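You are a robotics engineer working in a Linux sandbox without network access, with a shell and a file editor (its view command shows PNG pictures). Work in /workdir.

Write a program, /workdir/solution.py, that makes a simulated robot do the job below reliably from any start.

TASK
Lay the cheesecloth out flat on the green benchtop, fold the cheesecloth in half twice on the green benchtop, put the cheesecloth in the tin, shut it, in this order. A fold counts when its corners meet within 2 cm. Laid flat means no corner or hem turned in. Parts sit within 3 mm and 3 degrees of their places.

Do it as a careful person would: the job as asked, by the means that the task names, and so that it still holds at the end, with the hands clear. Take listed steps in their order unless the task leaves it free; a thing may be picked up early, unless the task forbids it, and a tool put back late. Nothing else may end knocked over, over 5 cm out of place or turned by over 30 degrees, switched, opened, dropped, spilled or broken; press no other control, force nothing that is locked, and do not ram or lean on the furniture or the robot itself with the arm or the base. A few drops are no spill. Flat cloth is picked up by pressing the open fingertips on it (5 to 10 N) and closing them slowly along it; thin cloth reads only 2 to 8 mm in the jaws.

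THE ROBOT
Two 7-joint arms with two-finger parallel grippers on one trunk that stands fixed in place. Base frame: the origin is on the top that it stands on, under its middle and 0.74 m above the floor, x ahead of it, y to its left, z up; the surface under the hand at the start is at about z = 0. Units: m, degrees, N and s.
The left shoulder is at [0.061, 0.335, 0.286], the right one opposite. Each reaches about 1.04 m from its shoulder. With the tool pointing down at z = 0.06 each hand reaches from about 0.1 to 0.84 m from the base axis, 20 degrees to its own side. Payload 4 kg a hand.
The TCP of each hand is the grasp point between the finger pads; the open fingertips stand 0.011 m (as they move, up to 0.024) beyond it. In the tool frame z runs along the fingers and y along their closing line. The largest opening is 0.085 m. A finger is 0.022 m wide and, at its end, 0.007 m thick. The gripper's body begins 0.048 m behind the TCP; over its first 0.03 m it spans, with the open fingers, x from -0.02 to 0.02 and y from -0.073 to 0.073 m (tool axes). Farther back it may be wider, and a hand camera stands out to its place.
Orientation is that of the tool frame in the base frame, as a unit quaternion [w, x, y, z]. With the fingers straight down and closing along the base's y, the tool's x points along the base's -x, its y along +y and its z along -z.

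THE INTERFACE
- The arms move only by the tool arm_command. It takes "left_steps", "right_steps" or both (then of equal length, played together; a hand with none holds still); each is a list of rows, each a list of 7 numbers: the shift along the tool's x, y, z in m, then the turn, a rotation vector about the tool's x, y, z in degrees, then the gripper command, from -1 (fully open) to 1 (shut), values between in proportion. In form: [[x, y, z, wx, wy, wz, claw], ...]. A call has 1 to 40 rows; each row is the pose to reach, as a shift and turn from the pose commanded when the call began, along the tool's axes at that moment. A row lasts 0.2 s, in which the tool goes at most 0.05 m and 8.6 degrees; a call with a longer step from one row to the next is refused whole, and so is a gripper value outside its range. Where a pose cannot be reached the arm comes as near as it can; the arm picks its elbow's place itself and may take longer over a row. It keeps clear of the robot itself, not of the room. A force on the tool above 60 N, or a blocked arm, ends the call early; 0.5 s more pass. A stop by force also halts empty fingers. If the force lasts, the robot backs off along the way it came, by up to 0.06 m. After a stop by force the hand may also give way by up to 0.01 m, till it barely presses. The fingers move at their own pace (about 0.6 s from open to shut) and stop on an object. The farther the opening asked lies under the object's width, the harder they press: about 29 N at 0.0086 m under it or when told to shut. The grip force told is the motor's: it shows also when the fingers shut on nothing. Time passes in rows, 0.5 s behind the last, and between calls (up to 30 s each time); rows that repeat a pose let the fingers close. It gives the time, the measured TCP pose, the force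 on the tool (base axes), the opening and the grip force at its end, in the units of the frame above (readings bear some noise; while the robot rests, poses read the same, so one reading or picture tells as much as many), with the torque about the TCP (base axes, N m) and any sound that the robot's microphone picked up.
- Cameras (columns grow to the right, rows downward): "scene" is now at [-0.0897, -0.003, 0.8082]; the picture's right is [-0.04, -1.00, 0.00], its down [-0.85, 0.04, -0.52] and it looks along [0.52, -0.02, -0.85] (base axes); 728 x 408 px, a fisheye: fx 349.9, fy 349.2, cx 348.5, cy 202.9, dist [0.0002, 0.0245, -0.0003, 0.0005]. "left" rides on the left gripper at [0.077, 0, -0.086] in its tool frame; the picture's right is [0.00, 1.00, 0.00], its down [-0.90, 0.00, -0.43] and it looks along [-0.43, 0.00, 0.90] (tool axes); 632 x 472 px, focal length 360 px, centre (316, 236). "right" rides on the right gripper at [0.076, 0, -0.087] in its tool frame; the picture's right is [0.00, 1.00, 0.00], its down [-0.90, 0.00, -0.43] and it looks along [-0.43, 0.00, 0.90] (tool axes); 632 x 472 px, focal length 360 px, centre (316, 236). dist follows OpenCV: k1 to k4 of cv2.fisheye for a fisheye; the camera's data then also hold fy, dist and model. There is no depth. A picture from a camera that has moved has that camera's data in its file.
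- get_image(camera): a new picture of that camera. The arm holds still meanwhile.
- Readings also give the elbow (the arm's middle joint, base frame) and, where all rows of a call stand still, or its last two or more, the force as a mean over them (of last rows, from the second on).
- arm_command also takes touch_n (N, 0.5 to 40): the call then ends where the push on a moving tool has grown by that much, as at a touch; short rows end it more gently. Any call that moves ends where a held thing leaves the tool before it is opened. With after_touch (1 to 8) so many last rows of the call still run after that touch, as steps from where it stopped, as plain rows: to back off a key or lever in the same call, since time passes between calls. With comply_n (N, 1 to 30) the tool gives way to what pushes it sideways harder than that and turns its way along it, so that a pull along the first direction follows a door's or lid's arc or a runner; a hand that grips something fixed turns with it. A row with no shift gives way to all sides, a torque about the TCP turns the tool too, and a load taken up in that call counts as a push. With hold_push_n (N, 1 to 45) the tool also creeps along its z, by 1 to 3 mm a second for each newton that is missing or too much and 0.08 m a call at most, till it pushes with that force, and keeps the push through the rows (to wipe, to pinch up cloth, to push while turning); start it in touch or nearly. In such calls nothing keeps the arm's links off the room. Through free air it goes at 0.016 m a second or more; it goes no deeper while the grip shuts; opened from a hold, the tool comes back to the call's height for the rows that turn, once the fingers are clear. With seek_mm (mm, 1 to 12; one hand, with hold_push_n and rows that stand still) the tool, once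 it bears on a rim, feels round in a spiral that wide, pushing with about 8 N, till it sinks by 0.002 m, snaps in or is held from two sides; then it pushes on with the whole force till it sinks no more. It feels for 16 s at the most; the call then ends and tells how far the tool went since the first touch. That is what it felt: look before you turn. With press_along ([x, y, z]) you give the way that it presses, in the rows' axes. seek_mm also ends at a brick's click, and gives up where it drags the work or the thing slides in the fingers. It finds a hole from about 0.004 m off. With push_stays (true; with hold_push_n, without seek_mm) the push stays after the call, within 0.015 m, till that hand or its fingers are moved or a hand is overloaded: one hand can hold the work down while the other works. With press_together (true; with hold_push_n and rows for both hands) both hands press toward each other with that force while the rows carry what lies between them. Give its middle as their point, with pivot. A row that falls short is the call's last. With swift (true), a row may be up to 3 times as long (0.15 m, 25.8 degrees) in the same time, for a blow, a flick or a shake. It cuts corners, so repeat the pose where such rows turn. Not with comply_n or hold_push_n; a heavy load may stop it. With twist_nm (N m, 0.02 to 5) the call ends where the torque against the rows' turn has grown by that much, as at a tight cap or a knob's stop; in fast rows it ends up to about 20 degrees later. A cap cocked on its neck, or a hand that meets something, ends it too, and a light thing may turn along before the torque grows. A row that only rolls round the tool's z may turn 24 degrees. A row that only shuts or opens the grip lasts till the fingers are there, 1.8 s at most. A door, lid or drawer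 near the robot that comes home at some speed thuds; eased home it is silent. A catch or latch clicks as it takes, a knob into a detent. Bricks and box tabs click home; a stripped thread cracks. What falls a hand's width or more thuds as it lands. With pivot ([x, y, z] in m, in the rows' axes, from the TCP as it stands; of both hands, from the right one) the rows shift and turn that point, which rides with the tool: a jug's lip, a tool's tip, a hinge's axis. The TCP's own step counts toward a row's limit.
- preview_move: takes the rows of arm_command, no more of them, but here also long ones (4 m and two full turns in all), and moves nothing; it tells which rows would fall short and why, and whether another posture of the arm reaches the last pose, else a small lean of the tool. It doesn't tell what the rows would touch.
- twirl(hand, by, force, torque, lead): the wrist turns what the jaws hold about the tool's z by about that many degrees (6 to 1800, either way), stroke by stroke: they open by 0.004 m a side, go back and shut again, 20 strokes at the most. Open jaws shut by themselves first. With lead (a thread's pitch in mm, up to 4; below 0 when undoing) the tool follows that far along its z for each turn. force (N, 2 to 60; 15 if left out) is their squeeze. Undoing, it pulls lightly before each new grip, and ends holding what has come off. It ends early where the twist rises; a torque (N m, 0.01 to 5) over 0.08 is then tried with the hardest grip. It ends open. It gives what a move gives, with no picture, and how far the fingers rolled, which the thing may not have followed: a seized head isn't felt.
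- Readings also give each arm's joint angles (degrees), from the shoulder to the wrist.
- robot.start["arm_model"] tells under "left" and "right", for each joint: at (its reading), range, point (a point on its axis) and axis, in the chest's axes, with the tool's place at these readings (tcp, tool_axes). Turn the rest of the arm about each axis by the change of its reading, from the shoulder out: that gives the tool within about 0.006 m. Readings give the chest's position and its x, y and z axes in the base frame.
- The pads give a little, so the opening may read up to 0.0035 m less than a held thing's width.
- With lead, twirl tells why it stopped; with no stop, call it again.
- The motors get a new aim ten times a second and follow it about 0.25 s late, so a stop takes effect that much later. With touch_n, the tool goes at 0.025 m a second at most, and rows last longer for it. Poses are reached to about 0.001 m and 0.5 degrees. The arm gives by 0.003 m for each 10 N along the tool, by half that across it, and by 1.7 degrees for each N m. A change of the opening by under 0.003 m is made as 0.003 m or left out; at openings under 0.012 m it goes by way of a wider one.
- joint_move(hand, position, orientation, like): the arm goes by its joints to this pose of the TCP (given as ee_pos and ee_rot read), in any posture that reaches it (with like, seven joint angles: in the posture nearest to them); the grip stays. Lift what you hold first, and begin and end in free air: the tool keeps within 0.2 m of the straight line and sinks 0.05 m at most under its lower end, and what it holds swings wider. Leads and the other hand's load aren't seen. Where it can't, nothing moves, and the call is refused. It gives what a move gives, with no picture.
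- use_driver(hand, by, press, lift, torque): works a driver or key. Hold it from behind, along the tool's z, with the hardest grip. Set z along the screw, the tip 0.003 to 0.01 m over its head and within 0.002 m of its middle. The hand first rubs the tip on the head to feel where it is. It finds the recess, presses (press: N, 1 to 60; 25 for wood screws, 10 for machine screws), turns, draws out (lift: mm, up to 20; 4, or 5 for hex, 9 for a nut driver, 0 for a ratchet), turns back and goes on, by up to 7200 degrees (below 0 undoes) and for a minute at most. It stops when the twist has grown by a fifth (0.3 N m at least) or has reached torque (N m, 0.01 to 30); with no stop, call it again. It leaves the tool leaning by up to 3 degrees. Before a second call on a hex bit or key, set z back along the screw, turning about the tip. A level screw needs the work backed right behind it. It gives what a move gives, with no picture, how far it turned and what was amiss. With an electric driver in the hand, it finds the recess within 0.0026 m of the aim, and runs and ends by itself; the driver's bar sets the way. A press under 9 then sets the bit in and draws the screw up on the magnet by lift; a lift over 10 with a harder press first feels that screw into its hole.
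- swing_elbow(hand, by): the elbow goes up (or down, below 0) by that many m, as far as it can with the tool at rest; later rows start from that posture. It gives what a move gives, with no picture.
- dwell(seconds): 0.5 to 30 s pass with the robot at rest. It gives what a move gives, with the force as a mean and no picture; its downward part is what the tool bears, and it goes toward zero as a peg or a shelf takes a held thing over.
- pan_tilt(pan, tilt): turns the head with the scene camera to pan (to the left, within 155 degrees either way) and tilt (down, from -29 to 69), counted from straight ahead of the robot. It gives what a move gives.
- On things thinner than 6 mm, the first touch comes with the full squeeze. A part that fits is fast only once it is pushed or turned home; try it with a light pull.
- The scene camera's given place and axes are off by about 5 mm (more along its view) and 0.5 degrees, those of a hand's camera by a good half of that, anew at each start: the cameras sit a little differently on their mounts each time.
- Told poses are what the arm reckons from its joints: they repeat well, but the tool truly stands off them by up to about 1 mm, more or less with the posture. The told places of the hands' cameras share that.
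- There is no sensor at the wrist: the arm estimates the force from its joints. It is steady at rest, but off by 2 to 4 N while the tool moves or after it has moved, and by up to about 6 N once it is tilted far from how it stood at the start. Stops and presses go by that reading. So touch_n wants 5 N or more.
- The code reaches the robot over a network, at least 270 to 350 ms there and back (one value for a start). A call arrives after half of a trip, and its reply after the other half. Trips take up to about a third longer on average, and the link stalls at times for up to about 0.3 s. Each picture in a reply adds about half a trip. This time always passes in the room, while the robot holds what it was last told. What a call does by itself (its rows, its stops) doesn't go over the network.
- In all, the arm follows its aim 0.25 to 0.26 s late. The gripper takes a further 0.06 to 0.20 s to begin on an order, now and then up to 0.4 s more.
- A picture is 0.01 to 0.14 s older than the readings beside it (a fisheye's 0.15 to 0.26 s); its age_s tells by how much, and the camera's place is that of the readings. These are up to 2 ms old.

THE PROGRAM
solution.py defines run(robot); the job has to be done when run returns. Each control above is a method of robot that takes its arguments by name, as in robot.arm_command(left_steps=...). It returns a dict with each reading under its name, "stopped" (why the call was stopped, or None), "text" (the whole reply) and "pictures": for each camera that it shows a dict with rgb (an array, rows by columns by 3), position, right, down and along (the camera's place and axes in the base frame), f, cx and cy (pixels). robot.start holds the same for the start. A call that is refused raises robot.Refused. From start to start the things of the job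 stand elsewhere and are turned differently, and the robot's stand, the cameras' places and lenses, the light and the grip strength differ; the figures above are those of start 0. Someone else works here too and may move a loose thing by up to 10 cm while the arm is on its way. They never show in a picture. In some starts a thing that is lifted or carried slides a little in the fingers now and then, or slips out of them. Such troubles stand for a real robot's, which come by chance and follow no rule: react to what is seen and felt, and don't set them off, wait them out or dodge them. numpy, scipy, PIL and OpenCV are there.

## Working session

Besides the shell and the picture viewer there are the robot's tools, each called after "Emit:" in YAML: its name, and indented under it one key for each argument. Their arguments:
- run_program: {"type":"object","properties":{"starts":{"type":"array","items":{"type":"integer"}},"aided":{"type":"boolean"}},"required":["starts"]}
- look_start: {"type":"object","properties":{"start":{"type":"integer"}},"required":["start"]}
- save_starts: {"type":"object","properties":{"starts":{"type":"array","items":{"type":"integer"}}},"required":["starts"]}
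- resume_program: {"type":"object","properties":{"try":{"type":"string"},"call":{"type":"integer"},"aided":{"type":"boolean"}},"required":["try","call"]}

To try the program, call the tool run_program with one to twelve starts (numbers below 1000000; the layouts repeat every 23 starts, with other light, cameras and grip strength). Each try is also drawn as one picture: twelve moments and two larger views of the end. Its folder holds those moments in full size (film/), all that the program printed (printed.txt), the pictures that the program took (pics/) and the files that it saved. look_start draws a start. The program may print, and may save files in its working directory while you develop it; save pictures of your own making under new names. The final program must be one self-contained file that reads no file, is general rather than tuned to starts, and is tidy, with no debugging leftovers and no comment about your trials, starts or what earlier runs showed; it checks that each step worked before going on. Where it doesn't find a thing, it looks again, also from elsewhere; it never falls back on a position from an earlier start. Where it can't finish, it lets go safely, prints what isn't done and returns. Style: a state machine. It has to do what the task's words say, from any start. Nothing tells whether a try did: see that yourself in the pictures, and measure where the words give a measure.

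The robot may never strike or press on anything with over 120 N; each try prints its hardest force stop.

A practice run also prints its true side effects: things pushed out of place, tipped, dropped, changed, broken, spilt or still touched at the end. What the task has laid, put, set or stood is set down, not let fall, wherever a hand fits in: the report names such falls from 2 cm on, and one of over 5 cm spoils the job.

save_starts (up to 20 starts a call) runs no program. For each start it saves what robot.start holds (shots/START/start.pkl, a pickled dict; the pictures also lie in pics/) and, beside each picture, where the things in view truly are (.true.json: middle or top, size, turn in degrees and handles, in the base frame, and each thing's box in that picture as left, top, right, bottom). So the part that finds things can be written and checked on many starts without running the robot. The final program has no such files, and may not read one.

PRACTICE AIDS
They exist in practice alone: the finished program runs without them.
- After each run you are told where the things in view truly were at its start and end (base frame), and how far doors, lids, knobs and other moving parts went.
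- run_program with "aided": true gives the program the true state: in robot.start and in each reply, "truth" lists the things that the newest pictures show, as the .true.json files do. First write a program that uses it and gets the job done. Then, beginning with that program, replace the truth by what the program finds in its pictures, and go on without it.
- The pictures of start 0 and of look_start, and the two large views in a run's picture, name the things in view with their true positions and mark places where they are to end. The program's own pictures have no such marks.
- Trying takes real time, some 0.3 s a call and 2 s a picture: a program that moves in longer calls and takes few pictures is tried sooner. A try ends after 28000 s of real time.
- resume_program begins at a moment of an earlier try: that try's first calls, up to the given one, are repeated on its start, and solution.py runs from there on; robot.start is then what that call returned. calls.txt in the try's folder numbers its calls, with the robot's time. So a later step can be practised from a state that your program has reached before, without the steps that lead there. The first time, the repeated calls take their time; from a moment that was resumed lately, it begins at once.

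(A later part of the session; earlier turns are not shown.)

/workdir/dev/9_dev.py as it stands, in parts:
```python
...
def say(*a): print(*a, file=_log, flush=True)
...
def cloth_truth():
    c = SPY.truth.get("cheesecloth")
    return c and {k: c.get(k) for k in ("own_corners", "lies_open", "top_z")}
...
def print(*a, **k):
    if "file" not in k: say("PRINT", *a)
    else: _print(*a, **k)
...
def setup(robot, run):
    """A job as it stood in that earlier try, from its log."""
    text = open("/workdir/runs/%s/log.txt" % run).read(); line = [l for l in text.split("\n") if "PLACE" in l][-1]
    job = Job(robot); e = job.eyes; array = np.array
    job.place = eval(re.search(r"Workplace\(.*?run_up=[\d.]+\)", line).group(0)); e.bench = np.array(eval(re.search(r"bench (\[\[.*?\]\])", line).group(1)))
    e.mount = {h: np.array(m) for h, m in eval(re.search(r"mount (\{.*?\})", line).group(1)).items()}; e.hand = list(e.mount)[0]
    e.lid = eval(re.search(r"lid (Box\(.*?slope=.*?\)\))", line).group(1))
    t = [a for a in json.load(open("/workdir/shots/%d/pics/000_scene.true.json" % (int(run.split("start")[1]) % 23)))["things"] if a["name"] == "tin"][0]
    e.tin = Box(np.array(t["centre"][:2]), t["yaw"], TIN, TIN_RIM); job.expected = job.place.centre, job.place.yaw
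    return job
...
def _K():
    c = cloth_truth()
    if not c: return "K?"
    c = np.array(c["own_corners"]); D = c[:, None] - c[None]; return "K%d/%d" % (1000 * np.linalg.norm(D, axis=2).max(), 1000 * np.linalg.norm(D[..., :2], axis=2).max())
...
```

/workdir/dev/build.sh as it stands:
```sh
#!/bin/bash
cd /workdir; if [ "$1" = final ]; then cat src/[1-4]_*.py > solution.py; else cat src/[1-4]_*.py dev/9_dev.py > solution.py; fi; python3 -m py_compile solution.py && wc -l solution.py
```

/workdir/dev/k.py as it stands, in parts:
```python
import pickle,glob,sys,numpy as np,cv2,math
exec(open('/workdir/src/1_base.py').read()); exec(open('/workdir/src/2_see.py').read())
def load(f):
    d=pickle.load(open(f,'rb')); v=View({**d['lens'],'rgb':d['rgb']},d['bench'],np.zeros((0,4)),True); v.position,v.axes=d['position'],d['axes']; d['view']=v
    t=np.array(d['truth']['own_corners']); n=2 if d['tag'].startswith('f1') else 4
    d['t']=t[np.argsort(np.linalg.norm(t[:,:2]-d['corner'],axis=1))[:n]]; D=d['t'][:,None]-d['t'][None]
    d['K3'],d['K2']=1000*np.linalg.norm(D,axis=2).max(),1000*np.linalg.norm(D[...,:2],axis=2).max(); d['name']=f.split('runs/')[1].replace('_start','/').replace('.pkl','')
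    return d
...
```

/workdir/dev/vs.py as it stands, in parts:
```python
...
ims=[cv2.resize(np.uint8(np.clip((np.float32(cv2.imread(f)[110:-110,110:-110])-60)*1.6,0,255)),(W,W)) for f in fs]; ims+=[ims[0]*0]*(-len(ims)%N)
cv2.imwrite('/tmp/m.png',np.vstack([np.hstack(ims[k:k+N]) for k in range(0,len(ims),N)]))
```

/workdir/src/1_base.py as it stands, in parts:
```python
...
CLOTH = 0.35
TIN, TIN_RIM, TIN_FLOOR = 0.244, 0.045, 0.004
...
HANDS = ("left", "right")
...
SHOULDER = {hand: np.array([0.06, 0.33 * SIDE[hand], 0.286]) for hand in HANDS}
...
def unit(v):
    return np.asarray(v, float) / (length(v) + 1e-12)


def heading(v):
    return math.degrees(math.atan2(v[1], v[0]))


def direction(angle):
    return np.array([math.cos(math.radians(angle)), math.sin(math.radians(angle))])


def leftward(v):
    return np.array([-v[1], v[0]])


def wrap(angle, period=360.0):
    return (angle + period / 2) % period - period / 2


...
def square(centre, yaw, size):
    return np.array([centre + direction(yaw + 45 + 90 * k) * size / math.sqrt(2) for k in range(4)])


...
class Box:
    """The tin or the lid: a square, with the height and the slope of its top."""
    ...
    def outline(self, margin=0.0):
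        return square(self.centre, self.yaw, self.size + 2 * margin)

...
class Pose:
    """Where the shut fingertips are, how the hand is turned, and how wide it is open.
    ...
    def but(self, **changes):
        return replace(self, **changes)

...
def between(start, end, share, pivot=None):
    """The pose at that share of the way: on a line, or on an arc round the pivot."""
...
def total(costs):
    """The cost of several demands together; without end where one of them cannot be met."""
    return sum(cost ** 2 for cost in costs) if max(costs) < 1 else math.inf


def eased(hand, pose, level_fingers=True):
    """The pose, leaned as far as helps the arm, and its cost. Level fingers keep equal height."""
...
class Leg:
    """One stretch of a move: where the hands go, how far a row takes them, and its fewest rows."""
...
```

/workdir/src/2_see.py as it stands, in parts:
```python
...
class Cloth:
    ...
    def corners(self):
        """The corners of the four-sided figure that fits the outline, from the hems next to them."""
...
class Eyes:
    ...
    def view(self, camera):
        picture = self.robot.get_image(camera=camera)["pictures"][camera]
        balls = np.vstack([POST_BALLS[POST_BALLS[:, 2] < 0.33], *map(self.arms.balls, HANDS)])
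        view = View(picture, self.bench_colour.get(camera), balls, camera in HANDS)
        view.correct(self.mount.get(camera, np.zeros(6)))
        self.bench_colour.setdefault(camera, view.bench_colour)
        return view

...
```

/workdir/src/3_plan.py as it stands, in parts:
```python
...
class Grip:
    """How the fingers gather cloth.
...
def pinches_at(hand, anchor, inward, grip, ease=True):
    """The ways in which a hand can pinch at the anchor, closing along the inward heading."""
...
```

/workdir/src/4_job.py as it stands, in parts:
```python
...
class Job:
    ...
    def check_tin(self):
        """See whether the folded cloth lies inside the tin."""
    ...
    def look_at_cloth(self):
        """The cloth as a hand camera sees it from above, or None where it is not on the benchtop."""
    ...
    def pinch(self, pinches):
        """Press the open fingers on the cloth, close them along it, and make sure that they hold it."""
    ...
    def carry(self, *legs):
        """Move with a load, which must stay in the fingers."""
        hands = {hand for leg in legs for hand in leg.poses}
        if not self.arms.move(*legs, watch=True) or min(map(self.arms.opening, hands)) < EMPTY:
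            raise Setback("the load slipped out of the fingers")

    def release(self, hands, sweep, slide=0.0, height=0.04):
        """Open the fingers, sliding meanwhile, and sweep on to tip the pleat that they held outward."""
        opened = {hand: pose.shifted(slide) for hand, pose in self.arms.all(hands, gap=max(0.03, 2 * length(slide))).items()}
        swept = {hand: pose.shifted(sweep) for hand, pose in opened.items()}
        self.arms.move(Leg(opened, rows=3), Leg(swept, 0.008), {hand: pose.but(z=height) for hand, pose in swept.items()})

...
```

```bash
cd /workdir; python3 - <<'E'
import glob,re,collections,json,numpy as np
def K(l):
    m=re.search(r'"own_corners": (\[\[.*?\]\])',l)
    if not m: return '?'
    c=np.array(json.loads(m.group(1))); D=c[:,None]-c[None]; return '%d/%d'%(1000*np.linalg.norm(D,axis=2).max(),1000*np.linalg.norm(D[...,:2],axis=2).max())
for d in sorted(glob.glob('runs/07[1-9]*')+glob.glob('runs/08[0-9]*')+glob.glob('runs/09[0-5]*')):
    L=open(d+'/log.txt').read().split('\n'); st=None; last=''; out=None
    for l in L:
        if l.startswith('STATE'):
            st=l.split()[1]
            if st=='stow': out=[d[5:].replace('_start','/'),'before',last]
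            elif out and st!='check_tin': print(*out); out=None
        if l.startswith('  TRUE'):
            last=K(l)
            if out: out+=['TRUE',last]
        if out and l.split()[:1] in(['PEEK'],['HELD'],['RELEASED']): out+=[l.split()[0][:4],K(l)]
        if out and l.split()[:1] in(['OPENING'],['VARY'],['PRINT']): out+=[l.strip()[:70]]
        if out and l.startswith('  PLAN'): out+=['plan%d'%(len(l.split())-1)]
        if out and l.startswith('  LEVEL'): out+=['level']
    if out: print(*out)
E
```

```text
071/0 before 22/22 HELD 28/23 RELE 28/26 TRUE 28/26
071/1 before 17/17 HELD 47/41 RELE 32/30 TRUE 30/29 PRINT Stopped, as enough. Not done: shut the tin.
071/11 before 29/29 HELD 40/29 RELE 35/34 TRUE 34/34
071/2 before 18/18 HELD 43/41 RELE 42/42 TRUE 42/42 PRINT Stopped, as enough. Not done: shut the tin.
071/9 before 87/87 HELD 25/25 RELE 76/76 TRUE 81/81 PRINT Stopped, as enough. Not done: shut the tin.
072/14 before 27/27 HELD 32/24 RELE 31/26 TRUE 30/30 PRINT Stopped, as enough. Not done: shut the tin.
074/1 before 26/23 OPENING 3.2 HELD 305/301 RELE 323/323 PRINT Stopped, as enough. Not done: put it in the tin, shut the tin.
074/11 before 19/16 OPENING 2.7 HELD 116/107 RELE 130/127 TRUE 130/127
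074/12 before 19/15 OPENING 3.6 HELD 119/115 RELE 145/145 TRUE 145/145
074/20 before 16/12 OPENING 3.7 HELD 37/27 RELE 25/24 TRUE 25/24
074/4 before 17/11 OPENING 9.9 HELD 154/152 RELE 161/160 PRINT Stopped, as enough. Not done: put it in the tin, shut the tin.
075/0 before 67/67 OPENING 3.1 PEEK 48/48 HELD 75/69 RELE 85/85 TRUE 85/85
075/1 before 23/19 OPENING 4.4 PEEK 23/8 HELD 23/12 RELE 24/15 TRUE 24/15
075/10 before 27/27 OPENING 4.3 PEEK 45/20 HELD 46/19 RELE 34/19 TRUE 34/19
075/13 before 30/28 OPENING 3.2 PEEK 87/54 HELD 96/89 RELE 105/104 TRUE 105/104
075/15 before 17/14 OPENING 5.3 PEEK 45/12 HELD 44/11 RELE 36/36 PRINT Stopped, as enough. Not done: put it in the tin, shut the tin.
075/2 before 13/10 OPENING 5.9 PEEK 9/5 HELD 10/4 RELE 18/18 PRINT Stopped, as enough. Not done: put it in the tin, shut the tin.
075/4 before 47/25 OPENING 3.7 PEEK 101/60 HELD 60/42 RELE 39/37 PRINT Stopped, as enough. Not done: put it in the tin, shut the tin.
075/9 before 24/15 OPENING 5.6 PEEK 49/10 HELD 49/9 RELE 52/28 TRUE 52/28
078/9 before 28/23 VARY {'tag': 'sq30'} plan1 OPENING 6.9 PEEK 27/11 HELD 27/11 RELE 20/10 TRUE 20/10
083/20 before 91/91 plan2 OPENING 2.8 PEEK 69/53 HELD 221/221 RELE 223/223 TRUE 223/223
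084/11 before 29/23 VARY {'tag': 'sq30'} plan2 OPENING 3.5 PEEK 14/9 HELD 14/10 RELE 21/18 TRUE 21/18
084/13 before 16/15 VARY {'tag': 'sq10'} plan2 OPENING 3.2 PEEK 60/21 HELD 82/79 RELE 82/82 TRUE 82/82
084/14 before 30/18 VARY {'tag': 'sq30'} plan2 OPENING 4.0 PEEK 86/49 HELD 260/260 RELE 265/264 TRUE 265/264
084/16 before 19/16 VARY {'tag': 'sq30'} plan2 OPENING 3.7 PEEK 48/7 HELD 50/45 RELE 50/49 TRUE 50/49
084/8 before 25/22 VARY {'tag': 'sq30'} plan2 OPENING 4.0 PEEK 72/32 HELD 242/241 RELE 247/247 TRUE 247/247
085/20 before 96/96 plan1 level OPENING 3.2 PEEK 86/74 HELD 47/47 RELE 48/47 TRUE 48/47
086/1 before 19/17 OPENING 9.9 HELD 166/166 RELE 168/168 TRUE 168/168
086/1 before 13/12 OPENING 3.7 HELD 20/20 RELE 22/21 TRUE 22/21
086/11 before 20/19 OPENING 8.0 HELD 171/171 RELE 170/170 TRUE 170/170
086/11 before 18/12 OPENING 9.2 HELD 132/132 RELE 133/133 TRUE 133/133
086/11 before 33/24 OPENING 3.2 HELD 44/37 RELE 44/37 TRUE 44/37
086/3 before 21/13 OPENING 9.9 HELD 229/228 RELE 230/229 TRUE 231/230
086/4 before 18/13 OPENING 9.9 HELD 163/163 RELE 164/164 TRUE 164/164
086/4 before 17/16 OPENING 8.7 HELD 141/141 RELE 144/144 TRUE 144/144
086/6 before 18/16 OPENING 10.5 HELD 154/153 RELE 156/155 TRUE 156/155
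086/6 before 23/17 OPENING 6.5 HELD 39/37 RELE 39/37 TRUE 39/37
086/8 before 35/25 OPENING 10.1 HELD 135/130 RELE 135/131 TRUE 135/131
086/9 before 20/17 OPENING 10.6 HELD 163/161 RELE 164/162 TRUE 164/162
087/1 before 21/10 OPENING 5.3 HELD 49/13 TRUE 25/12
087/13 before 16/11 OPENING 4.8 HELD 26/5 TRUE 25/25
087/14 before 18/15 OPENING 16.8 PRINT stow: the load slipped out of the fingers TRUE 18/13
087/14 before 18/13 OPENING 4.5 HELD 43/37 TRUE 22/21
087/15 before 79/79 OPENING 9.7 HELD 95/95 TRUE 114/114
087/16 before 13/13 OPENING 4.8 HELD 38/15 TRUE 17/15
087/17 before 19/15 OPENING 4.8 HELD 48/32 TRUE 22/16
087/17 before 13/12 OPENING 4.0 HELD 28/19 PRINT Stopped, as enough. Not done: put it in the tin, shut the tin.
087/18 before 14/13 OPENING 4.8 HELD 23/12 TRUE 34/34
087/19 before 19/19 OPENING 5.2 HELD 46/28 PRINT Stopped, as enough. Not done: put it in the tin, shut the tin.
087/20 before 95/95 OPENING 3.7 HELD 152/150 TRUE 214/214
087/21 before 21/20 OPENING 3.9 HELD 111/110 TRUE 129/129
087/22 before 24/13 OPENING 4.9 HELD 52/20 TRUE 32/29
088/23 before 23/23 OPENING 4.4 TRUE 223/222 PRINT Stopped, as enough. Not done: put it in the tin, shut the tin.
088/27 before 26/21
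088/37 before 15/15 OPENING 3.9 TRUE 16/15 PRINT Stopped, as enough. Not done: shut the tin.
088/39 before 15/15 OPENING 4.2 TRUE 23/19 PRINT Stopped, as enough. Not done: shut the tin.
```

```bash
cd /workdir; cat dev/g2.py; python3 dev/g2.py 084,085,086,087,096 2>&1 | cut -c1-200
```

```text
import glob,re,json,sys,numpy as np
# per fold 2: offsets of the four layers (bottom, second, third, top) in (along fold 2, toward loose edge, z)
def tr(l): return np.array(json.loads(l[l.index('{"own'):])['own_corners'])
for run in sys.argv[1].split(','):
  for d in sorted(glob.glob('/workdir/runs/%s_start*'%run), key=lambda s:int(s.split('start')[-1])):
    L=open(d+'/log.txt').read().split('\n'); flat=None; last=None
    for i,l in enumerate(L):
        if l.startswith('  TRUE') and 'own' in l: last=tr(l)
        if l.startswith('STATE fold_once'):
            flat=last
            try: held1=tr(next(x for x in L[i:i+16] if x.startswith('  RELEASED')))
            except StopIteration: continue
            mv=np.linalg.norm(held1[:,:2]-flat[:,:2],axis=1)>0.2
        if l.startswith('STATE fold_again'):
            s=last; seg=L[i+1:]; seg=seg[:next((k for k,x in enumerate(seg) if x.startswith('STATE')),len(seg))]
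            op=[x.split()[1] for x in seg if x.startswith('  OPENING')]; vary=[x[7:] for x in seg if x.startswith('  VARY')]
            try: h=tr(next(x for x in seg if x.startswith('  HELD'))); r=tr(next(x for x in seg if x.startswith('  RELEASED')))
            except StopIteration: print(d[-11:],'no release',op); continue
            m2=np.linalg.norm(r[:,:2]-s[:,:2],axis=1)>0.15
            try: order=[np.flatnonzero(a&b)[0] for a,b in ((~mv,~m2),(mv,~m2),(mv,m2),(~mv,m2))]
            except IndexError: print(d[-11:],'odd',op); continue
            u=(s[~m2].mean(0)-s[m2].mean(0))[:2]; u/=np.linalg.norm(u); v=np.array([-u[1],u[0]]); v*=np.sign(v@(flat[~mv].mean(0)-flat[mv].mean(0))[:2])
            o=r[order[:2],:2].mean(0); f=lambda c:' '.join('(%4d%4d%3d)'%(1000*(p[:2]-o)@u,1000*(p[:2]-o)@v,1000*p[2]) for p in c)
            D=r[:,None]-r[None]; pre=(s[order[3]]-s[order[2]])[:2]; sh=(o-s[order[:2],:2].mean(0))
            print('%-12s'%d.split('/')[-1].replace('start',''),'%-10s'%','.join(op),'pre(%3d%3d)'%(-1000*pre@u,1000*pre@v),'base(%3d%3d)'%(1000*sh@u,1000*sh@v),'held',f(h[order[2:]]),'| end',f(r[order]),'K%d/%d'%(1000*np.linalg.norm(D,axis=2).max(),1000*np.linalg.norm(D[...,:2],axis=2).max()),*vary)
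084_0        6.7        pre(  1 -2) base(  2  1) held ( -29  -7 44) ( -37 -13 37) | end (   4   4  1) (  -4  -4 13) (   8   7 11) (   3  -2 16) K17/17 {'tag': 'b35'}
084_2        6.8        pre( -3 -1) base( 30 -1) held ( -55  -6 48) ( -69 -14 22) | end (  24   0  1) ( -24   0  2) (  16   9 25) ( -24 -18 42) K66/52 {'tag': 'b35'}
084_4        9.9        pre( -3  1) base( -4  0) held ( -42 -25 30) (-183  25  7) | end (   1   5  2) (  -1  -5 18) (   2 -24  3) (-183  25  7) K192/192 {'tag': 'b45'}
084_8        5.3        pre( -1  5) base( -2  0) held ( -54  -5 20) ( -51   2 17) | end (   1  -2  1) (  -1   2  3) (   7  -5  6) ( -13   3 17) K25/22 {'tag': 'b45'}
084_11       4.0        pre( -3  6) base( -2  0) held ( -62  -7 15) ( -69  -3 12) | end (   4   2  1) (  -4  -2  3) (   5   0 11) ( -16   9 20) K29/23 {'tag': 'b45'}
084_13       4.8        pre( 13 -3) base( -6  0) held ( -33   3 44) ( -60 -13 26) | end (  -1  -1  1) (   1   1  3) (   7  10  1) (   4   9 12) K16/15 {'tag': 'b35'}
084_14       3.2        pre( -2 -9) base(  8  0) held ( -66 -19 29) ( -61 -32  7) | end (   0  -1  1) (   0   1  2) (  10  -7 15) (  -1 -15 26) K30/18 {'tag': 'b35'}
084_16       5.9        pre(  3  2) base(  7 -1) held ( -22 -16 54) ( -64 -16 38) | end (  -3  -6  9) (   3   6 11) (   5   0 19) (  -5   9 20) K19/16 {'tag': 'b35'}
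084_18       4.5        pre(  0 -4) base( -3  0) held ( -16  -6 51) ( -75 -54  7) | end (   0  -1  1) (   0   1  2) (  12   6  5) ( -65 -62 10) K104/104 {'tag': 'b35'}
084_20       3.2        pre(-10  0) base( -1  5) held ( -71 -22 19) ( -73 -34  6) | end (   3  -1  1) (  -3   1  2) (  19   6  1) ( -43 -41 33) K85/79 {'tag': 'b45'}
085_20       2.3        pre( 11  1) base(  1  0) held ( -56 -23 23) ( -71 -58  6) | end (   0  -8  1) (   0   8  6) ( -14  13 15) ( -72 -56  5) K96/96
086_0        6.0        pre(  0 -7) base(  0  4) held ( -33   6 40) ( -48 -13 23) | end (   0 -12  1) (   0  12 11) (   8  13 15) (   3  -6 16) K30/26
086_0        2.9        pre(  0 -2) base( 43  4) held ( -83 -23 28) ( -83 -20 23) | end (  10   1 16) ( -10  -1  4) ( -30   0 20) ( -50  -8 12) K61/61
086_1        4.8        pre(  0  0) base(-11  1) held ( -43 -16 39) ( -43 -28 41) | end (   0  -2  1) (   0   2  3) (  16   0  7) (  10  -9 14) K19/17
086_1        3.7        pre(  2  7) base(  0  0) held ( -38 -12 43) ( -43 -20 43) | end (   4   2  1) (  -4  -2  3) (   7  -5  5) (   1  -6 11) K13/12
086_2        10.3       pre(  1 -5) base( -8 -1) held (   6   9 36) ( -31   0 15) | end (  14  11  1) ( -14 -11  5) (  21  16  3) (   7   3 26) K45/45
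086_3        4.4        pre(  3  0) base(  1  1) held ( -42  -5 43) ( -57 -42 23) | end (  -1   2  1) (   1  -2  3) (  11   2  4) (  -2 -14 33) K36/22
086_3        3.2        pre(  0  3) base(  0  0) held (  -6 -19 17) ( -37  -3 24) | end (   0   0  2) (   0   0  4) (  -2  -4  7) ( -35  -3 18) K39/36
086_4        3.7        pre( -1  2) base( -8  1) held ( -52 -17 34) ( -49 -24 34) | end (   0   0  1) (   0   0  3) (  20   1 10) (   1  -6 26) K26/20
086_4        6.8        pre(  1  3) base( -7  0) held ( -44  -8 26) ( -52  -6 15) | end (   0   0  1) (   0   0  3) (  12   2  6) (   7   6 17) K18/13
086_4        3.7        pre(  2  1) base( -6  1) held ( -41  -6 33) ( -21  -8 21) | end (   3  -1  6) (  -3   1  6) (  12   4  8) ( -16   1 14) K29/29
086_5        8.0        pre(  5 -2) base(  6 -3) held (  -8 -16  9) (-129  13 10) | end (   1  -3  2) (  -1   3  2) ( -11   0 14) (-129  13 10) K131/131
/086_start5 odd ['2.4']
086_6        6.5        pre(  1  0) base( -6  0) held ( -43 -19 49) ( -58  -9  9) | end (  -2   0  1) (   2   0  4) (  13   1 11) (   6   3 13) K18/16
086_6        6.5        pre( -1  0) base(  4 -1) held ( -49   2 24) ( -63 -12 21) | end (   0   4 10) (   0  -4 10) (  -1   7 13) ( -16   0 25) K23/17
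086_7        3.2        pre( -9 -1) base( -6 -3) held ( -31   1 23) ( -49 -58 16) | end (   0   0  1) (   0   0  3) (  21   3  2) ( -40 -56 20) K88/86
086_8        5.3        pre( -1 -4) base( -8  0) held ( -44 -17 45) ( -50 -33  5) | end (  -2   1  1) (   2  -1  2) (  16   4  3) (  -1 -12 28) K35/25
086_9        7.3        pre( -4 -5) base( -5  1) held ( -43  -5 41) ( -56 -41  8) | end (   1  -3  1) (  -1   3  1) (  15   7  3) (   8  -6 16) K20/17
086_11       6.5        pre(  1  3) base( -7 -1) held ( -44  -9 25) ( -52  -9 26) | end (   0   0  1) (   0   0  3) (  18  -2  9) (  11   2  8) K20/19
086_11       4.5        pre( -2  8) base( -2  4) held ( -39   0 37) ( -58 -17 31) | end (   2   2  1) (  -2  -2 12) (   6   6 16) (   0   1 19) K18/12
086_11       6.5        pre(  0  0) base( -1  0) held ( -38  -5 40) ( -52 -15 13) | end (  -2   5  1) (   2  -5  2) (   8   4  5) ( -12  -7 27) K33/24
087_1        6.4        pre(  2 -1) base( -4  0) held ( -47   0 31) ( -57 -10 21) | end (  -1   0  1) (   1   0  2) (   6   5  8) (   0   0 19) K18/9
087_12       3.2        pre(  0-26) base(  3  0) held ( -19   7 41) ( -75 -55 16) | end (   0 -12  1) (   0  12  3) (  -2   9 21) ( -17 -13 16) K33/31
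087_13       6.8        pre( 12  0) base( -7  0) held ( -23  -7 38) ( -62  -6 16) | end (  -2  -2  1) (   2   2  2) (   0  -1  4) (  -1   4 22) K22/7
087_13       8.8        pre(  1 -5) base( -6 -2) held ( -24   2 52) ( -22  -2 38) | end (  10   4  6) ( -10  -4  6) (  10  14  6) (  -8   9 26) K28/28
087_14       6.1        pre(  0  3) base(  2  0) held ( -70 -70 44) ( -62 -92 48) | end (   0   0  1) (   0   0  2) (   0  -3 11) (   3 -20 12) K23/21
087_14       2.4        pre( -5 -7) base(  0  3) held ( -62 -10 21) ( -77 -70 20) | end (   0   2  5) (   0  -2 11) (   4   1 16) ( -16  -7 10) K24/23
087_15       3.6        pre( -2  9) base( -9  0) held ( -33 -72  2) ( -19 -27 52) | end (   1   0  1) (  -1   0  2) ( -34 -70  3) (  -9  -9 22) K78/78
087_16       6.3        pre(  1 -4) base(  4 -1) held ( -67 -10 37) ( -80 -65 15) | end (  -1   3  2) (   1  -3  2) (   0   4  7) (  -9  -5 28) K28/12
087_16       6.7        pre(  3-12) base( -1 -1) held ( -52   0 25) ( -60 -17 19) | end (   0  -5  1) (   0   5  2) (   1   6 12) (  -7  -4 14) K16/13
087_17       4.0        pre( -1  1) base( -8  0) held ( -60 -21 33) ( -42 -62 46) | end (   0  -3  1) (   0   3  1) (  10   2 13) (   5 -15 12) K22/19
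087_17       4.4        pre(  1  0) base( 11 -2) held ( -34 -12 51) ( -80 -36 34) | end (   0  -4  4) (   0   4  6) (   2   7  6) (  -1  -2 19) K17/12
087_18       6.0        pre(  0  2) base(  2 -1) held ( -58  -7 27) ( -59   0 21) | end (   0  -1  1) (   0   1  2) (   3   0  3) (  -5   5  6) K11/10
087_19       3.3        pre( -9  0) base(  0 -2) held ( -37  -1 43) ( -32  -4 25) | end (   1   2  1) (  -1  -2  3) (  12   4 14) ( -26   4 13) K39/39
087_19       4.1        pre( -4  1) base( -5  0) held ( -51  -4  6) ( -90 -50  9) | end (   3  -3  3) (  -3   3  2) (   8   3  6) ( -75 -54  7) K102/102
087_19       5.6        pre( -8 -1) base( -1  0) held ( -44   1 31) ( -65 -14 30) | end (   1   0  1) (  -1   0  3) (   3   4 10) ( -15   6  8) K19/19
087_20       3.7        pre( -5 -1) base( -3  0) held ( -52  -3 39) ( -77 -38  5) | end (   0   1  1) (   0  -1  3) (   4   7  5) ( -73 -42  7) K92/92
087_21       2.8        pre( -3  1) base( -1  0) held ( -45  -6 38) ( -84 -56 24) | end (   1  -1  1) (  -1   1  1) (  10  -1  8) ( -26   2 15) K38/38
087_21       6.7        pre(  0  3) base(  0  0) held ( -38 -12 38) ( -28 -21 42) | end (   0  -4  1) (   0   4  2) (  -6  -1  4) ( -10   0 16) K19/12
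087_22       6.3        pre(  0  0) base(  2  0) held ( -42  -1 43) ( -68  -6 10) | end (   0   2  1) (   0  -2  3) (  -1   7  5) (  -9   3 23) K24/11
96_start322 no release ['2.8']
96_start322 no release ['4.4']
96_start322 no release ['3.2']
096_322      6.8        pre(  2 -4) base( 43  8) held ( -98  -6 36) (-109 -27 21) | end (  -1  -6  1) (   1   6 10) (   3   3 10) ( -29 -13 43) K51/37
096_324      6.4        pre( -1 -1) base( -1 -1) held ( -42   3 39) ( -52  -9 41) | end (   0  -8  1) (   0   8  1) (   7   8  2) (  -1   7  8) K18/18
096_324      6.8        pre( -3-10) base( -6  0) held ( -47   0 40) ( -62 -32 30) | end (  -2   1  1) (   2  -1  6) (   5   9  7) (  -4  -5 14) K19/18
96_start325 no release ['4.1']
96_start325 no release ['4.1']
096_326      6.9        pre(  3 -4) base(  1  0) held ( -60  -2 18) ( -62  -5 12) | end (   0   0  7) (   0   0  8) (  -1   7 12) (  -4   2 15) K9/7
96_start327 no release ['3.2']
96_start327 no release ['3.2']
096_327      8.4        pre(  1 11) base( -4  0) held ( -58 -16 23) ( -69 -11  9) | end (   0   0  1) (   0   0  4) (  14  -4  8) (   9   6 12) K16/14
96_start328 no release ['3.9']
096_328      8.1        pre(  3 -4) base( 42  3) held ( -72  -5 38) (-182   5  3) | end (  -3   1  1) (   3  -1  6) (  -8 -11 18) (-141   6  2) K145/145
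96_start328 no release ['2.9']
96_start328 no release ['4.4']
096_330      5.9        pre(  3 -6) base(  0  0) held ( -65 -14 45) ( -64 -19 39) | end (   0   0  1) (   0   0  6) (   4  12 11) (   0   4 18) K17/13
096_332      6.7        pre(  3 -9) base( -4  1) held ( -51 -14 59) ( -55 -31 51) | end (  -3   5  1) (   3  -5  9) (   4   9 15) (   1  -3 18) K19/14
096_333      6.3        pre(  3-13) base( -5 -1) held ( -45   0 27) ( -51 -16 15) | end (  -1   0  1) (   1   0  3) (  10   5 11) (   4  -9 20) K22/16
96_start335 no release []
096_335      6.1        pre(  1  5) base( -5  0) held ( -59 -11 37) ( -67 -13 14) | end (   1  -6  1) (  -1   6  1) (   4   6  2) (  -1   6 10) K15/13
96_start335 no release ['3.2']
96_start335 no release ['2.9']
96_start336 no release ['3.1']
96_start336 no release []
96_start336 no release ['2.7']
96_start336 no release ['2.3']
96_start336 no release ['4.3']
96_start336 no release ['3.5']
96_start336 no release ['2.7']
```

```bash
cd /workdir; cat > /tmp/lay.py <<'E'
import glob,re,json,numpy as np,cv2,math
exec(open('/workdir/src/1_base.py').read())
ims=[]
for k in range(23):
    T=json.load(open('shots/%d/pics/000_scene.true.json'%k))['things']
    logs=[f for f in sorted(glob.glob('runs/0[7-9]*/log.txt')) if int(f.split('start')[1].split('/')[0])%23==k and 'PLACE' in open(f).read()]
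    im=np.full((260,340,3),255,np.uint8); px=lambda p:np.int32(np.column_stack([170-np.atleast_2d(p)[:,1]*200,200-np.atleast_2d(p)[:,0]*200]))
    if logs:
        l=[x for x in open(logs[-1]) if 'PLACE' in x][-1]; array=np.array
        b=np.array(eval(re.search(r"bench (\[\[.*?\]\])",l).group(1))); cv2.fillPoly(im,[px(b)],(190,230,190))
        c,y=re.search(r"centre=(array\(.*?\)), yaw=([-\d.]+)",l).groups(); cv2.polylines(im,[px(square(eval(c),float(y),.35))],True,(0,0,0))
        lid=eval(re.search(r"lid (Box\(.*?slope=.*?\)\))",l).group(1)); cv2.fillPoly(im,[px(lid.outline())],(255,150,100))
    t=[a for a in T if a['name']=='tin'][0]; cv2.fillPoly(im,[px(square(np.array(t['centre'][:2]),t['yaw'],TIN))],(130,130,130))
    for h in HANDS: cv2.circle(im,tuple(map(int,px(SHOULDER[h][:2])[0])),9,(0,0,255),-1)
    cv2.circle(im,(170,200),9,(0,0,255),-1); cv2.putText(im,str(k),(3,14),0,.5,(0,0,0)); ims.append(im)
ims.append(ims[0]*0); cv2.imwrite('/tmp/m.png',np.vstack([np.hstack(ims[i:i+4]) for i in range(0,24,4)]))
E
python3 /tmp/lay.py; grep -n "STATE\|GAP" runs/096_start333/log.txt | head -20; grep -n -A3 "STATE stow" runs/096_start333/log.txt | cut -c1-120;  grep -B2 "STATE stow" runs/096_start33[35]/log.txt runs/096_start32[46]/log.txt | cut -c1-120
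```

```text
1:STATE survey t=0.0 real=0
17:STATE make_room t=37.1 real=49
30:STATE inspect t=67.5 real=99
35:STATE spread t=72.1 real=105
56:STATE inspect t=119.4 real=269
61:STATE spread t=124.2 real=279
82:STATE inspect t=168.2 real=380
87:STATE check_flat t=173.1 real=386
88:STATE fold_once t=173.1 real=386
101:STATE inspect t=198.8 real=434
109:STATE check_strip t=213.1 real=446
113:  GAP 77 D0 K3/2
117:  GAP 80 D0 K13/13
118:STATE fold_again t=223.9 real=457
131:STATE inspect t=247.1 real=506
137:STATE check_packet t=254.6 real=513
141:  GAP 94 D15 K22/16
150:STATE stow t=270.7 real=532
169:STATE check_tin t=304.9 real=644
176:STATE bring_lid t=310.4 real=650
150:STATE stow t=270.7 real=532
151-  PINCH [('left', [0.277, -0.132], 45, -225, [-2.0, -2.0], 0.0, False)]
152-    #101 t=272.9 rows=4   ('l', [0.251, -0.158, 0.155], [3.0, 2.0, -1.0], 0.0708, [78, 38, 12]) ('r', [0.404, -0.491
153-    #102 t=274.3 rows=2   ('l', [0.251, -0.157, 0.088], [-0.0, 2.0, -1.0], 0.0708, [77, 43, 13]) ('r', [0.405, -0.49
runs/096_start333/log.txt-    #100 t=270.7 rows=3   ('l', [0.253, -0.153, 0.054], [3.0, 2.0, -1.0], 0.0141, [75, 45, 11]
runs/096_start333/log.txt-  NOTE pat K22/16 K13/13 K20/15
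runs/096_start333/log.txt:STATE stow t=270.7 real=532
--
runs/096_start335/log.txt-    #128 t=349.2 rows=3   ('r', [0.251, 0.238, 0.054], [-2.0, 1.0, 2.0], 0.0136, [64, 54, -15]
runs/096_start335/log.txt-  NOTE pat K15/13 K15/15 K16/15
runs/096_start335/log.txt:STATE stow t=349.2 real=603
--
runs/096_start324/log.txt-    #128 t=376.5 rows=3   ('l', [0.158, -0.139, 0.053], [0.0, 1.0, -2.0], 0.0144, [88, 42, 16]
runs/096_start324/log.txt-  NOTE pat K18/18 K18/18 K18/18
runs/096_start324/log.txt:STATE stow t=376.5 real=655
--
runs/096_start326/log.txt-    #193 t=510.9 rows=3   ('l', [0.199, -0.179, 0.054], [-0.0, 1.0, 1.0], 0.0136, [80, 46, 9])
runs/096_start326/log.txt-  NOTE pat K10/7 K8/8 K9/7
runs/096_start326/log.txt:STATE stow t=510.9 real=1088
```

View /tmp/m.png

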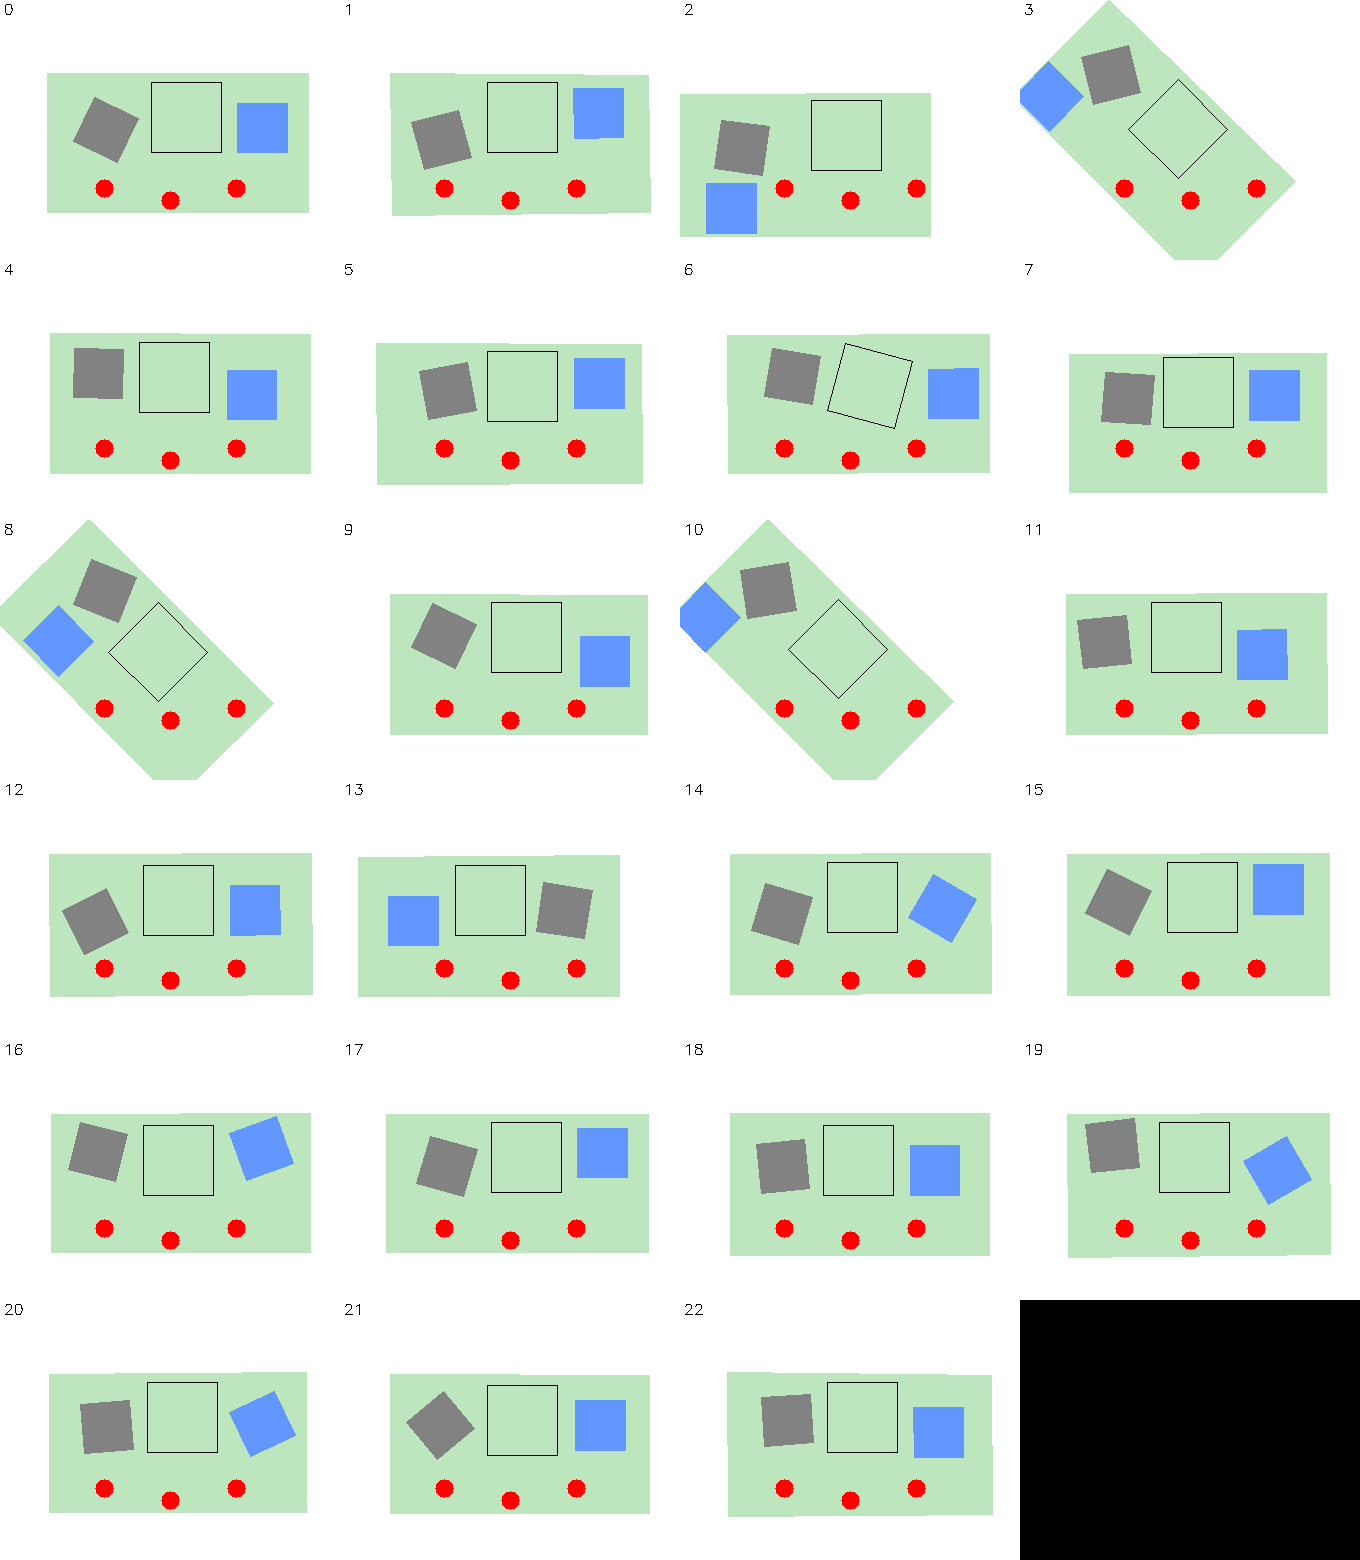

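```bash
cd /workdir; grep -n "" runs/096_start333/calls.txt | sed -n '92,97p' | cut -c1-150; cat > dev/lab3.py <<'E'
def begin(robot, run, n=2):
    job = setup(robot, run); job.eyes.boxes_moved = lambda v: False
    last = [d for d in (pickle.load(open(f, "rb")) for f in sorted(__import__("glob").glob("/workdir/runs/%s/c*.pkl" % run))) if len(d["folds"]) == n][0]
    job.folds = list(last["folds"]); job.expected = last["outline"].mean(axis=0), heading(job.folds[-1]); job.eyes.tin = Box(**last["tin"]); job.eyes.lid = Box(**last["lid"])
    look(job); return job
def look(job):
    job.cloth = job.look_at_cloth(); job.corners = job.cloth.corners(); job.expected = job.cloth.centre, job.expected[1]
def layers(job):
    c = np.array(cloth_truth()["own_corners"]); o = c[:, :2].mean(axis=0); u, v = job.folds[1], job.folds[0]
    return _K() + " " + " ".join("(%d %d %d)" % (1000 * (p[:2] - o) @ u, 1000 * (p[:2] - o) @ v, 1000 * p[2]) for p in c)
def mark(job, tag, *cams):
    for c in cams: job.eyes.view(c)
    say("  NOTE", tag, SPY.n, layers(job))
def drag_side(job, grip, k=1, share=0.5, over=0.07):
    arms, eyes = job.arms, job.eyes; u = job.folds[k]; other = job.folds[1 - k]; tin = eyes.tin
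    a, b = sorted(sorted(job.corners, key=lambda q: q @ u)[:2], key=lambda q: -q @ other)
    u = leftward(unit(b - a)) * np.sign(leftward(b - a) @ u); edge = a + share * (b - a)
    way = max((direction(tin.yaw + 90 * i) for i in range(4)), key=lambda w: w @ (tin.centre - edge)); turn = wrap(heading(-way) - heading(u))
    end = CLOTH / 4 - grip.bite + 0.012; options = []
    for hand in HANDS:
        for p in pinches_at(hand, edge + grip.bite * u, heading(u), grip):
            path = [eased(hand, Pose(tin.centre + ahead * way, z, p.pose.yaw + turn, 0.0))
                    for ahead, z in ((-0.17, over), (-0.11, over), (-0.06, 0.03), (-0.02, 0.02), (end - 0.01, 0.018), (end, 0.012))]
            options.append((total([p.cost, max(c for c, _ in path)]) + abs(turn) / 500, hand, p, [q for _, q in path]))
    cost, hand, p, path = min(options, key=lambda o: o[0]); say("  PLAN", cost, hand, turn)
    mark(job, "before"); job.pinch({hand: p}); mark(job, "pinched", hand)
    job.carry(Leg({hand: between(arms.pose[hand], path[0], 0.5).but(z=0.04)}, 0.015), Leg({hand: path[0]}, 0.015)); mark(job, "rim")
    job.carry(*(Leg({hand: q}, 0.015) for q in path[1:3])); mark(job, "over", "scene")
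    job.carry(*(Leg({hand: q}, 0.012) for q in path[3:])); mark(job, "in", "scene")
    job.release([hand], 0.012 * way, 0.0 * way, 0.07); mark(job, "released")
    job.check_tin(); mark(job, "end")
E
cat > dev/variant.py <<'E'
exec(open("/workdir/dev/lab3.py").read(), globals())
def experiment(robot):
    job = begin(robot, "096_start333")
    drag_side(job, Grip(0.028, 0.008, 6.0, 0.0, 10))
E
cat > dev/n.sh <<'E'
#!/bin/bash
d=$(ls -d /workdir/runs/* | tail -1); echo $d; grep -h "NOTE\|OPENING\|PLAN\|PRINT\|CRASH\|Error\|TINMOVED\|^END\|GAP\|line " $d/log.txt | cut -c1-${1:-150}; ls $d/pics | grep png | tr '\n' ' '
E
chmod +x dev/n.sh; dev/build.sh
```

```text
92:92 258.0 s arm_command
93:93 259.3 s arm_command
94:94 259.6 s get_image
95:95 262.3 s arm_command
96:96 263.6 s arm_command
97:97 265.7 s arm_command
2054 solution.py
```

Emit:
resume_program:
  try: "096_start333"
  call: 94
  aided: true

```text
start 333: the program ran to its end; ended at 290 s after 20 calls; force stops 0; side effects: none; picture: runs/097_start333/film.png
truly, at the start (base frame, m): cheesecloth middle [0.429, 0.009, 0.021], its own corners [[0.347, -0.05, 0.001], [0.359, 0.076, 0.001], [0.39, 0.068, 0.042], [0.477, -0.09, 0.001]], 24% lying open; green benchtop top [0.28, -0.05, 0.0], turned -90.0 degrees; cloth tin top [0.39, 0.426, 0.004], turned 6.0 degrees; tin middle [0.39, 0.426, 0.023], turned 6.0 degrees; blue tin lid middle [0.314, -0.289, 0.022], turned -175.0 degrees
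truly, at the end (base frame, m): cheesecloth middle [0.39, 0.301, 0.018], its own corners [[0.383, 0.1, 0.001], [0.393, 0.288, 0.019], [0.296, 0.488, 0.005], [0.339, 0.165, 0.002]], 46% lying open; green benchtop top [0.28, -0.05, 0.0], turned -90.0 degrees; cloth tin top [0.39, 0.426, 0.004], turned 6.0 degrees; tin middle [0.39, 0.426, 0.023], turned 6.0 degrees; blue tin lid middle [0.331, -0.361, 0.022], turned -179.0 degrees
```

```bash
cd /workdir; dev/n.sh
```

```text
/workdir/runs/097_start333
  PLAN 0.004820885791254625 left 2.4104428956273125
  NOTE before 5 K356/356 (174 4 1) (-178 -11 1) (-174 2 2) (177 4 3)
  OPENING 2.1
  NOTE pinched 12 K354/354 (174 6 1) (-176 -11 1) (-176 -1 5) (177 6 3)
  NOTE rim 13 K398/394 (197 13 1) (-149 27 1) (-190 -64 55) (142 22 3)
  NOTE over 15 K387/387 (189 -30 1) (-125 51 1) (-196 -16 5) (132 -4 3)
  NOTE in 17 K404/404 (162 -23 1) (-22 -40 20) (-235 47 5) (95 17 2)
  NOTE released 18 K397/397 (161 -23 1) (-26 -41 19) (-229 46 5) (94 17 2)
  NOTE end 20 K397/397 (161 -23 1) (-26 -41 19) (-229 46 5) (94 17 2)
END t=289.4 real=105 {"own_corners": [[0.383, 0.1, 0.001], [0.393, 0.288, 0.019], [0.296, 0.488, 0.005], [0.339, 0.165, 0.002]], "lies_open": 0.46, "t
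123_left.png 126_left.png 129_left.png 136_left.png 140_scene.png 142_scene.png 145_left.png 
```

```bash
cd /workdir; python3 - <<'E'
import cv2,numpy as np
d='runs/097_start333/pics/'; ims=[cv2.resize(cv2.imread(d+f),(560,400)) for f in '126_left.png 129_left.png 136_left.png 140_scene.png 142_scene.png 145_left.png'.split()]
cv2.imwrite('/tmp/m.png',np.vstack([np.hstack(ims[:3]),np.hstack(ims[3:])]))
E
head -c 1500 runs/097_start333/log.txt; cat runs/097_start333/calls.txt | sed -n '78,100p' | tr '\n' ';'
```

```text
    #1 t=248.2 rows=3   ('l', [0.322, -0.028, 0.319], [4.0, 2.0, -1.0], 0.0853, [42, 12, -7]) ('r', [0.236, -0.151, 0.154], [1.0, 0.0, 1.0], 0.0853, [98, 14, 58])
    #2 joint_move {'hand': 'right', 'position': [0.404, -0.491, 0.244], 'orientation': [0.0, 0.996, -0.087, 0.0], 'like': [-25.0, 13.731, 0.0, 103.15, 0.0, 63.12, 15.0]}
    #3 get_image {'camera': 'left'}
    #4 t=260.6 rows=15   ('l', [0.27, -0.055, 0.469], [2.0, 2.0, -1.0], 0.0853, [72, 15, 3]) ('r', [0.405, -0.49, 0.244], [0.0, -1.0, -0.0], 0.0853, [-24, 14, 2])
    #5 get_image {'camera': 'left'}
  SHAPE area 0.0649 whole True sides [0.3573, 0.1791, 0.365, 0.1796] blunt [0.002, 0.005, 0.001, 0.001] wavy 0.0054 creases 0 corners [[0.225, 0.181], [0.238, -0.176], [0.417, -0.171], [0.404, 0.194]]
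  TRUE {"own_corners": [[0.241, -0.169, 0.001], [0.241, 0.184, 0.001], [0.228, 0.18, 0.002], [0.241, -0.172, 0.003]], "lies_open": 0.51, "top_z": 0.016}
  PLAN 0.004820885791254625 left 2.4104428956273125
  NOTE before 5 K356/356 (174 4 1) (-178 -11 1) (-174 2 2) (177 4 3)
  PINCH [('left', [0.317, 0.16], -86, -176, [-0.0, 6.0], 0.0, False)]
    #6 t=264.6 rows=11   ('l', [0.316, 0.182, 0.155], [1.0, 2.0, -1.0], 0.0357, [41, 10, 19]) ('r', [0.404, -0.49, 0.244], [1.0, -0.0, 1.0], 0.0853, [-24, 13, 2])
    #7 t=265.9 rows=2   ('l', [0.316, 0.18, 0.089], [3.0, 2.0, -1.0], 0.0357, [35, 20, 13]) ('r', [0.404, -0.49, 0.244], [1.0, 0.0, 1.0], 0.0853, [-24, 14, 2])
    #8 t=269.2 rows=2 {'touch_n': 14}  ('l', [0.315, 0.18, 0.03]78 212.9 s arm_command;79 214.2 s arm_command;80 214.5 s get_image;81 218.1 s arm_command;82 220.0 s arm_command;83 221.1 s arm_command;84 222.4 s arm_command;85 225.3 s arm_command;86 226.8 s arm_command;87 232.1 s arm_command;88 235.2 s arm_command;89 239.3 s arm_command;90 242.6 s joint_move;91 242.9 s get_image;92 244.9 s arm_command;93 246.1 s arm_command;94 246.5 s get_image;95 248.2 s arm_command;96 256.1 s joint_move;97 256.4 s get_image;98 260.6 s arm_command;99 261.0 s get_image;100 264.6 s arm_command;
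```

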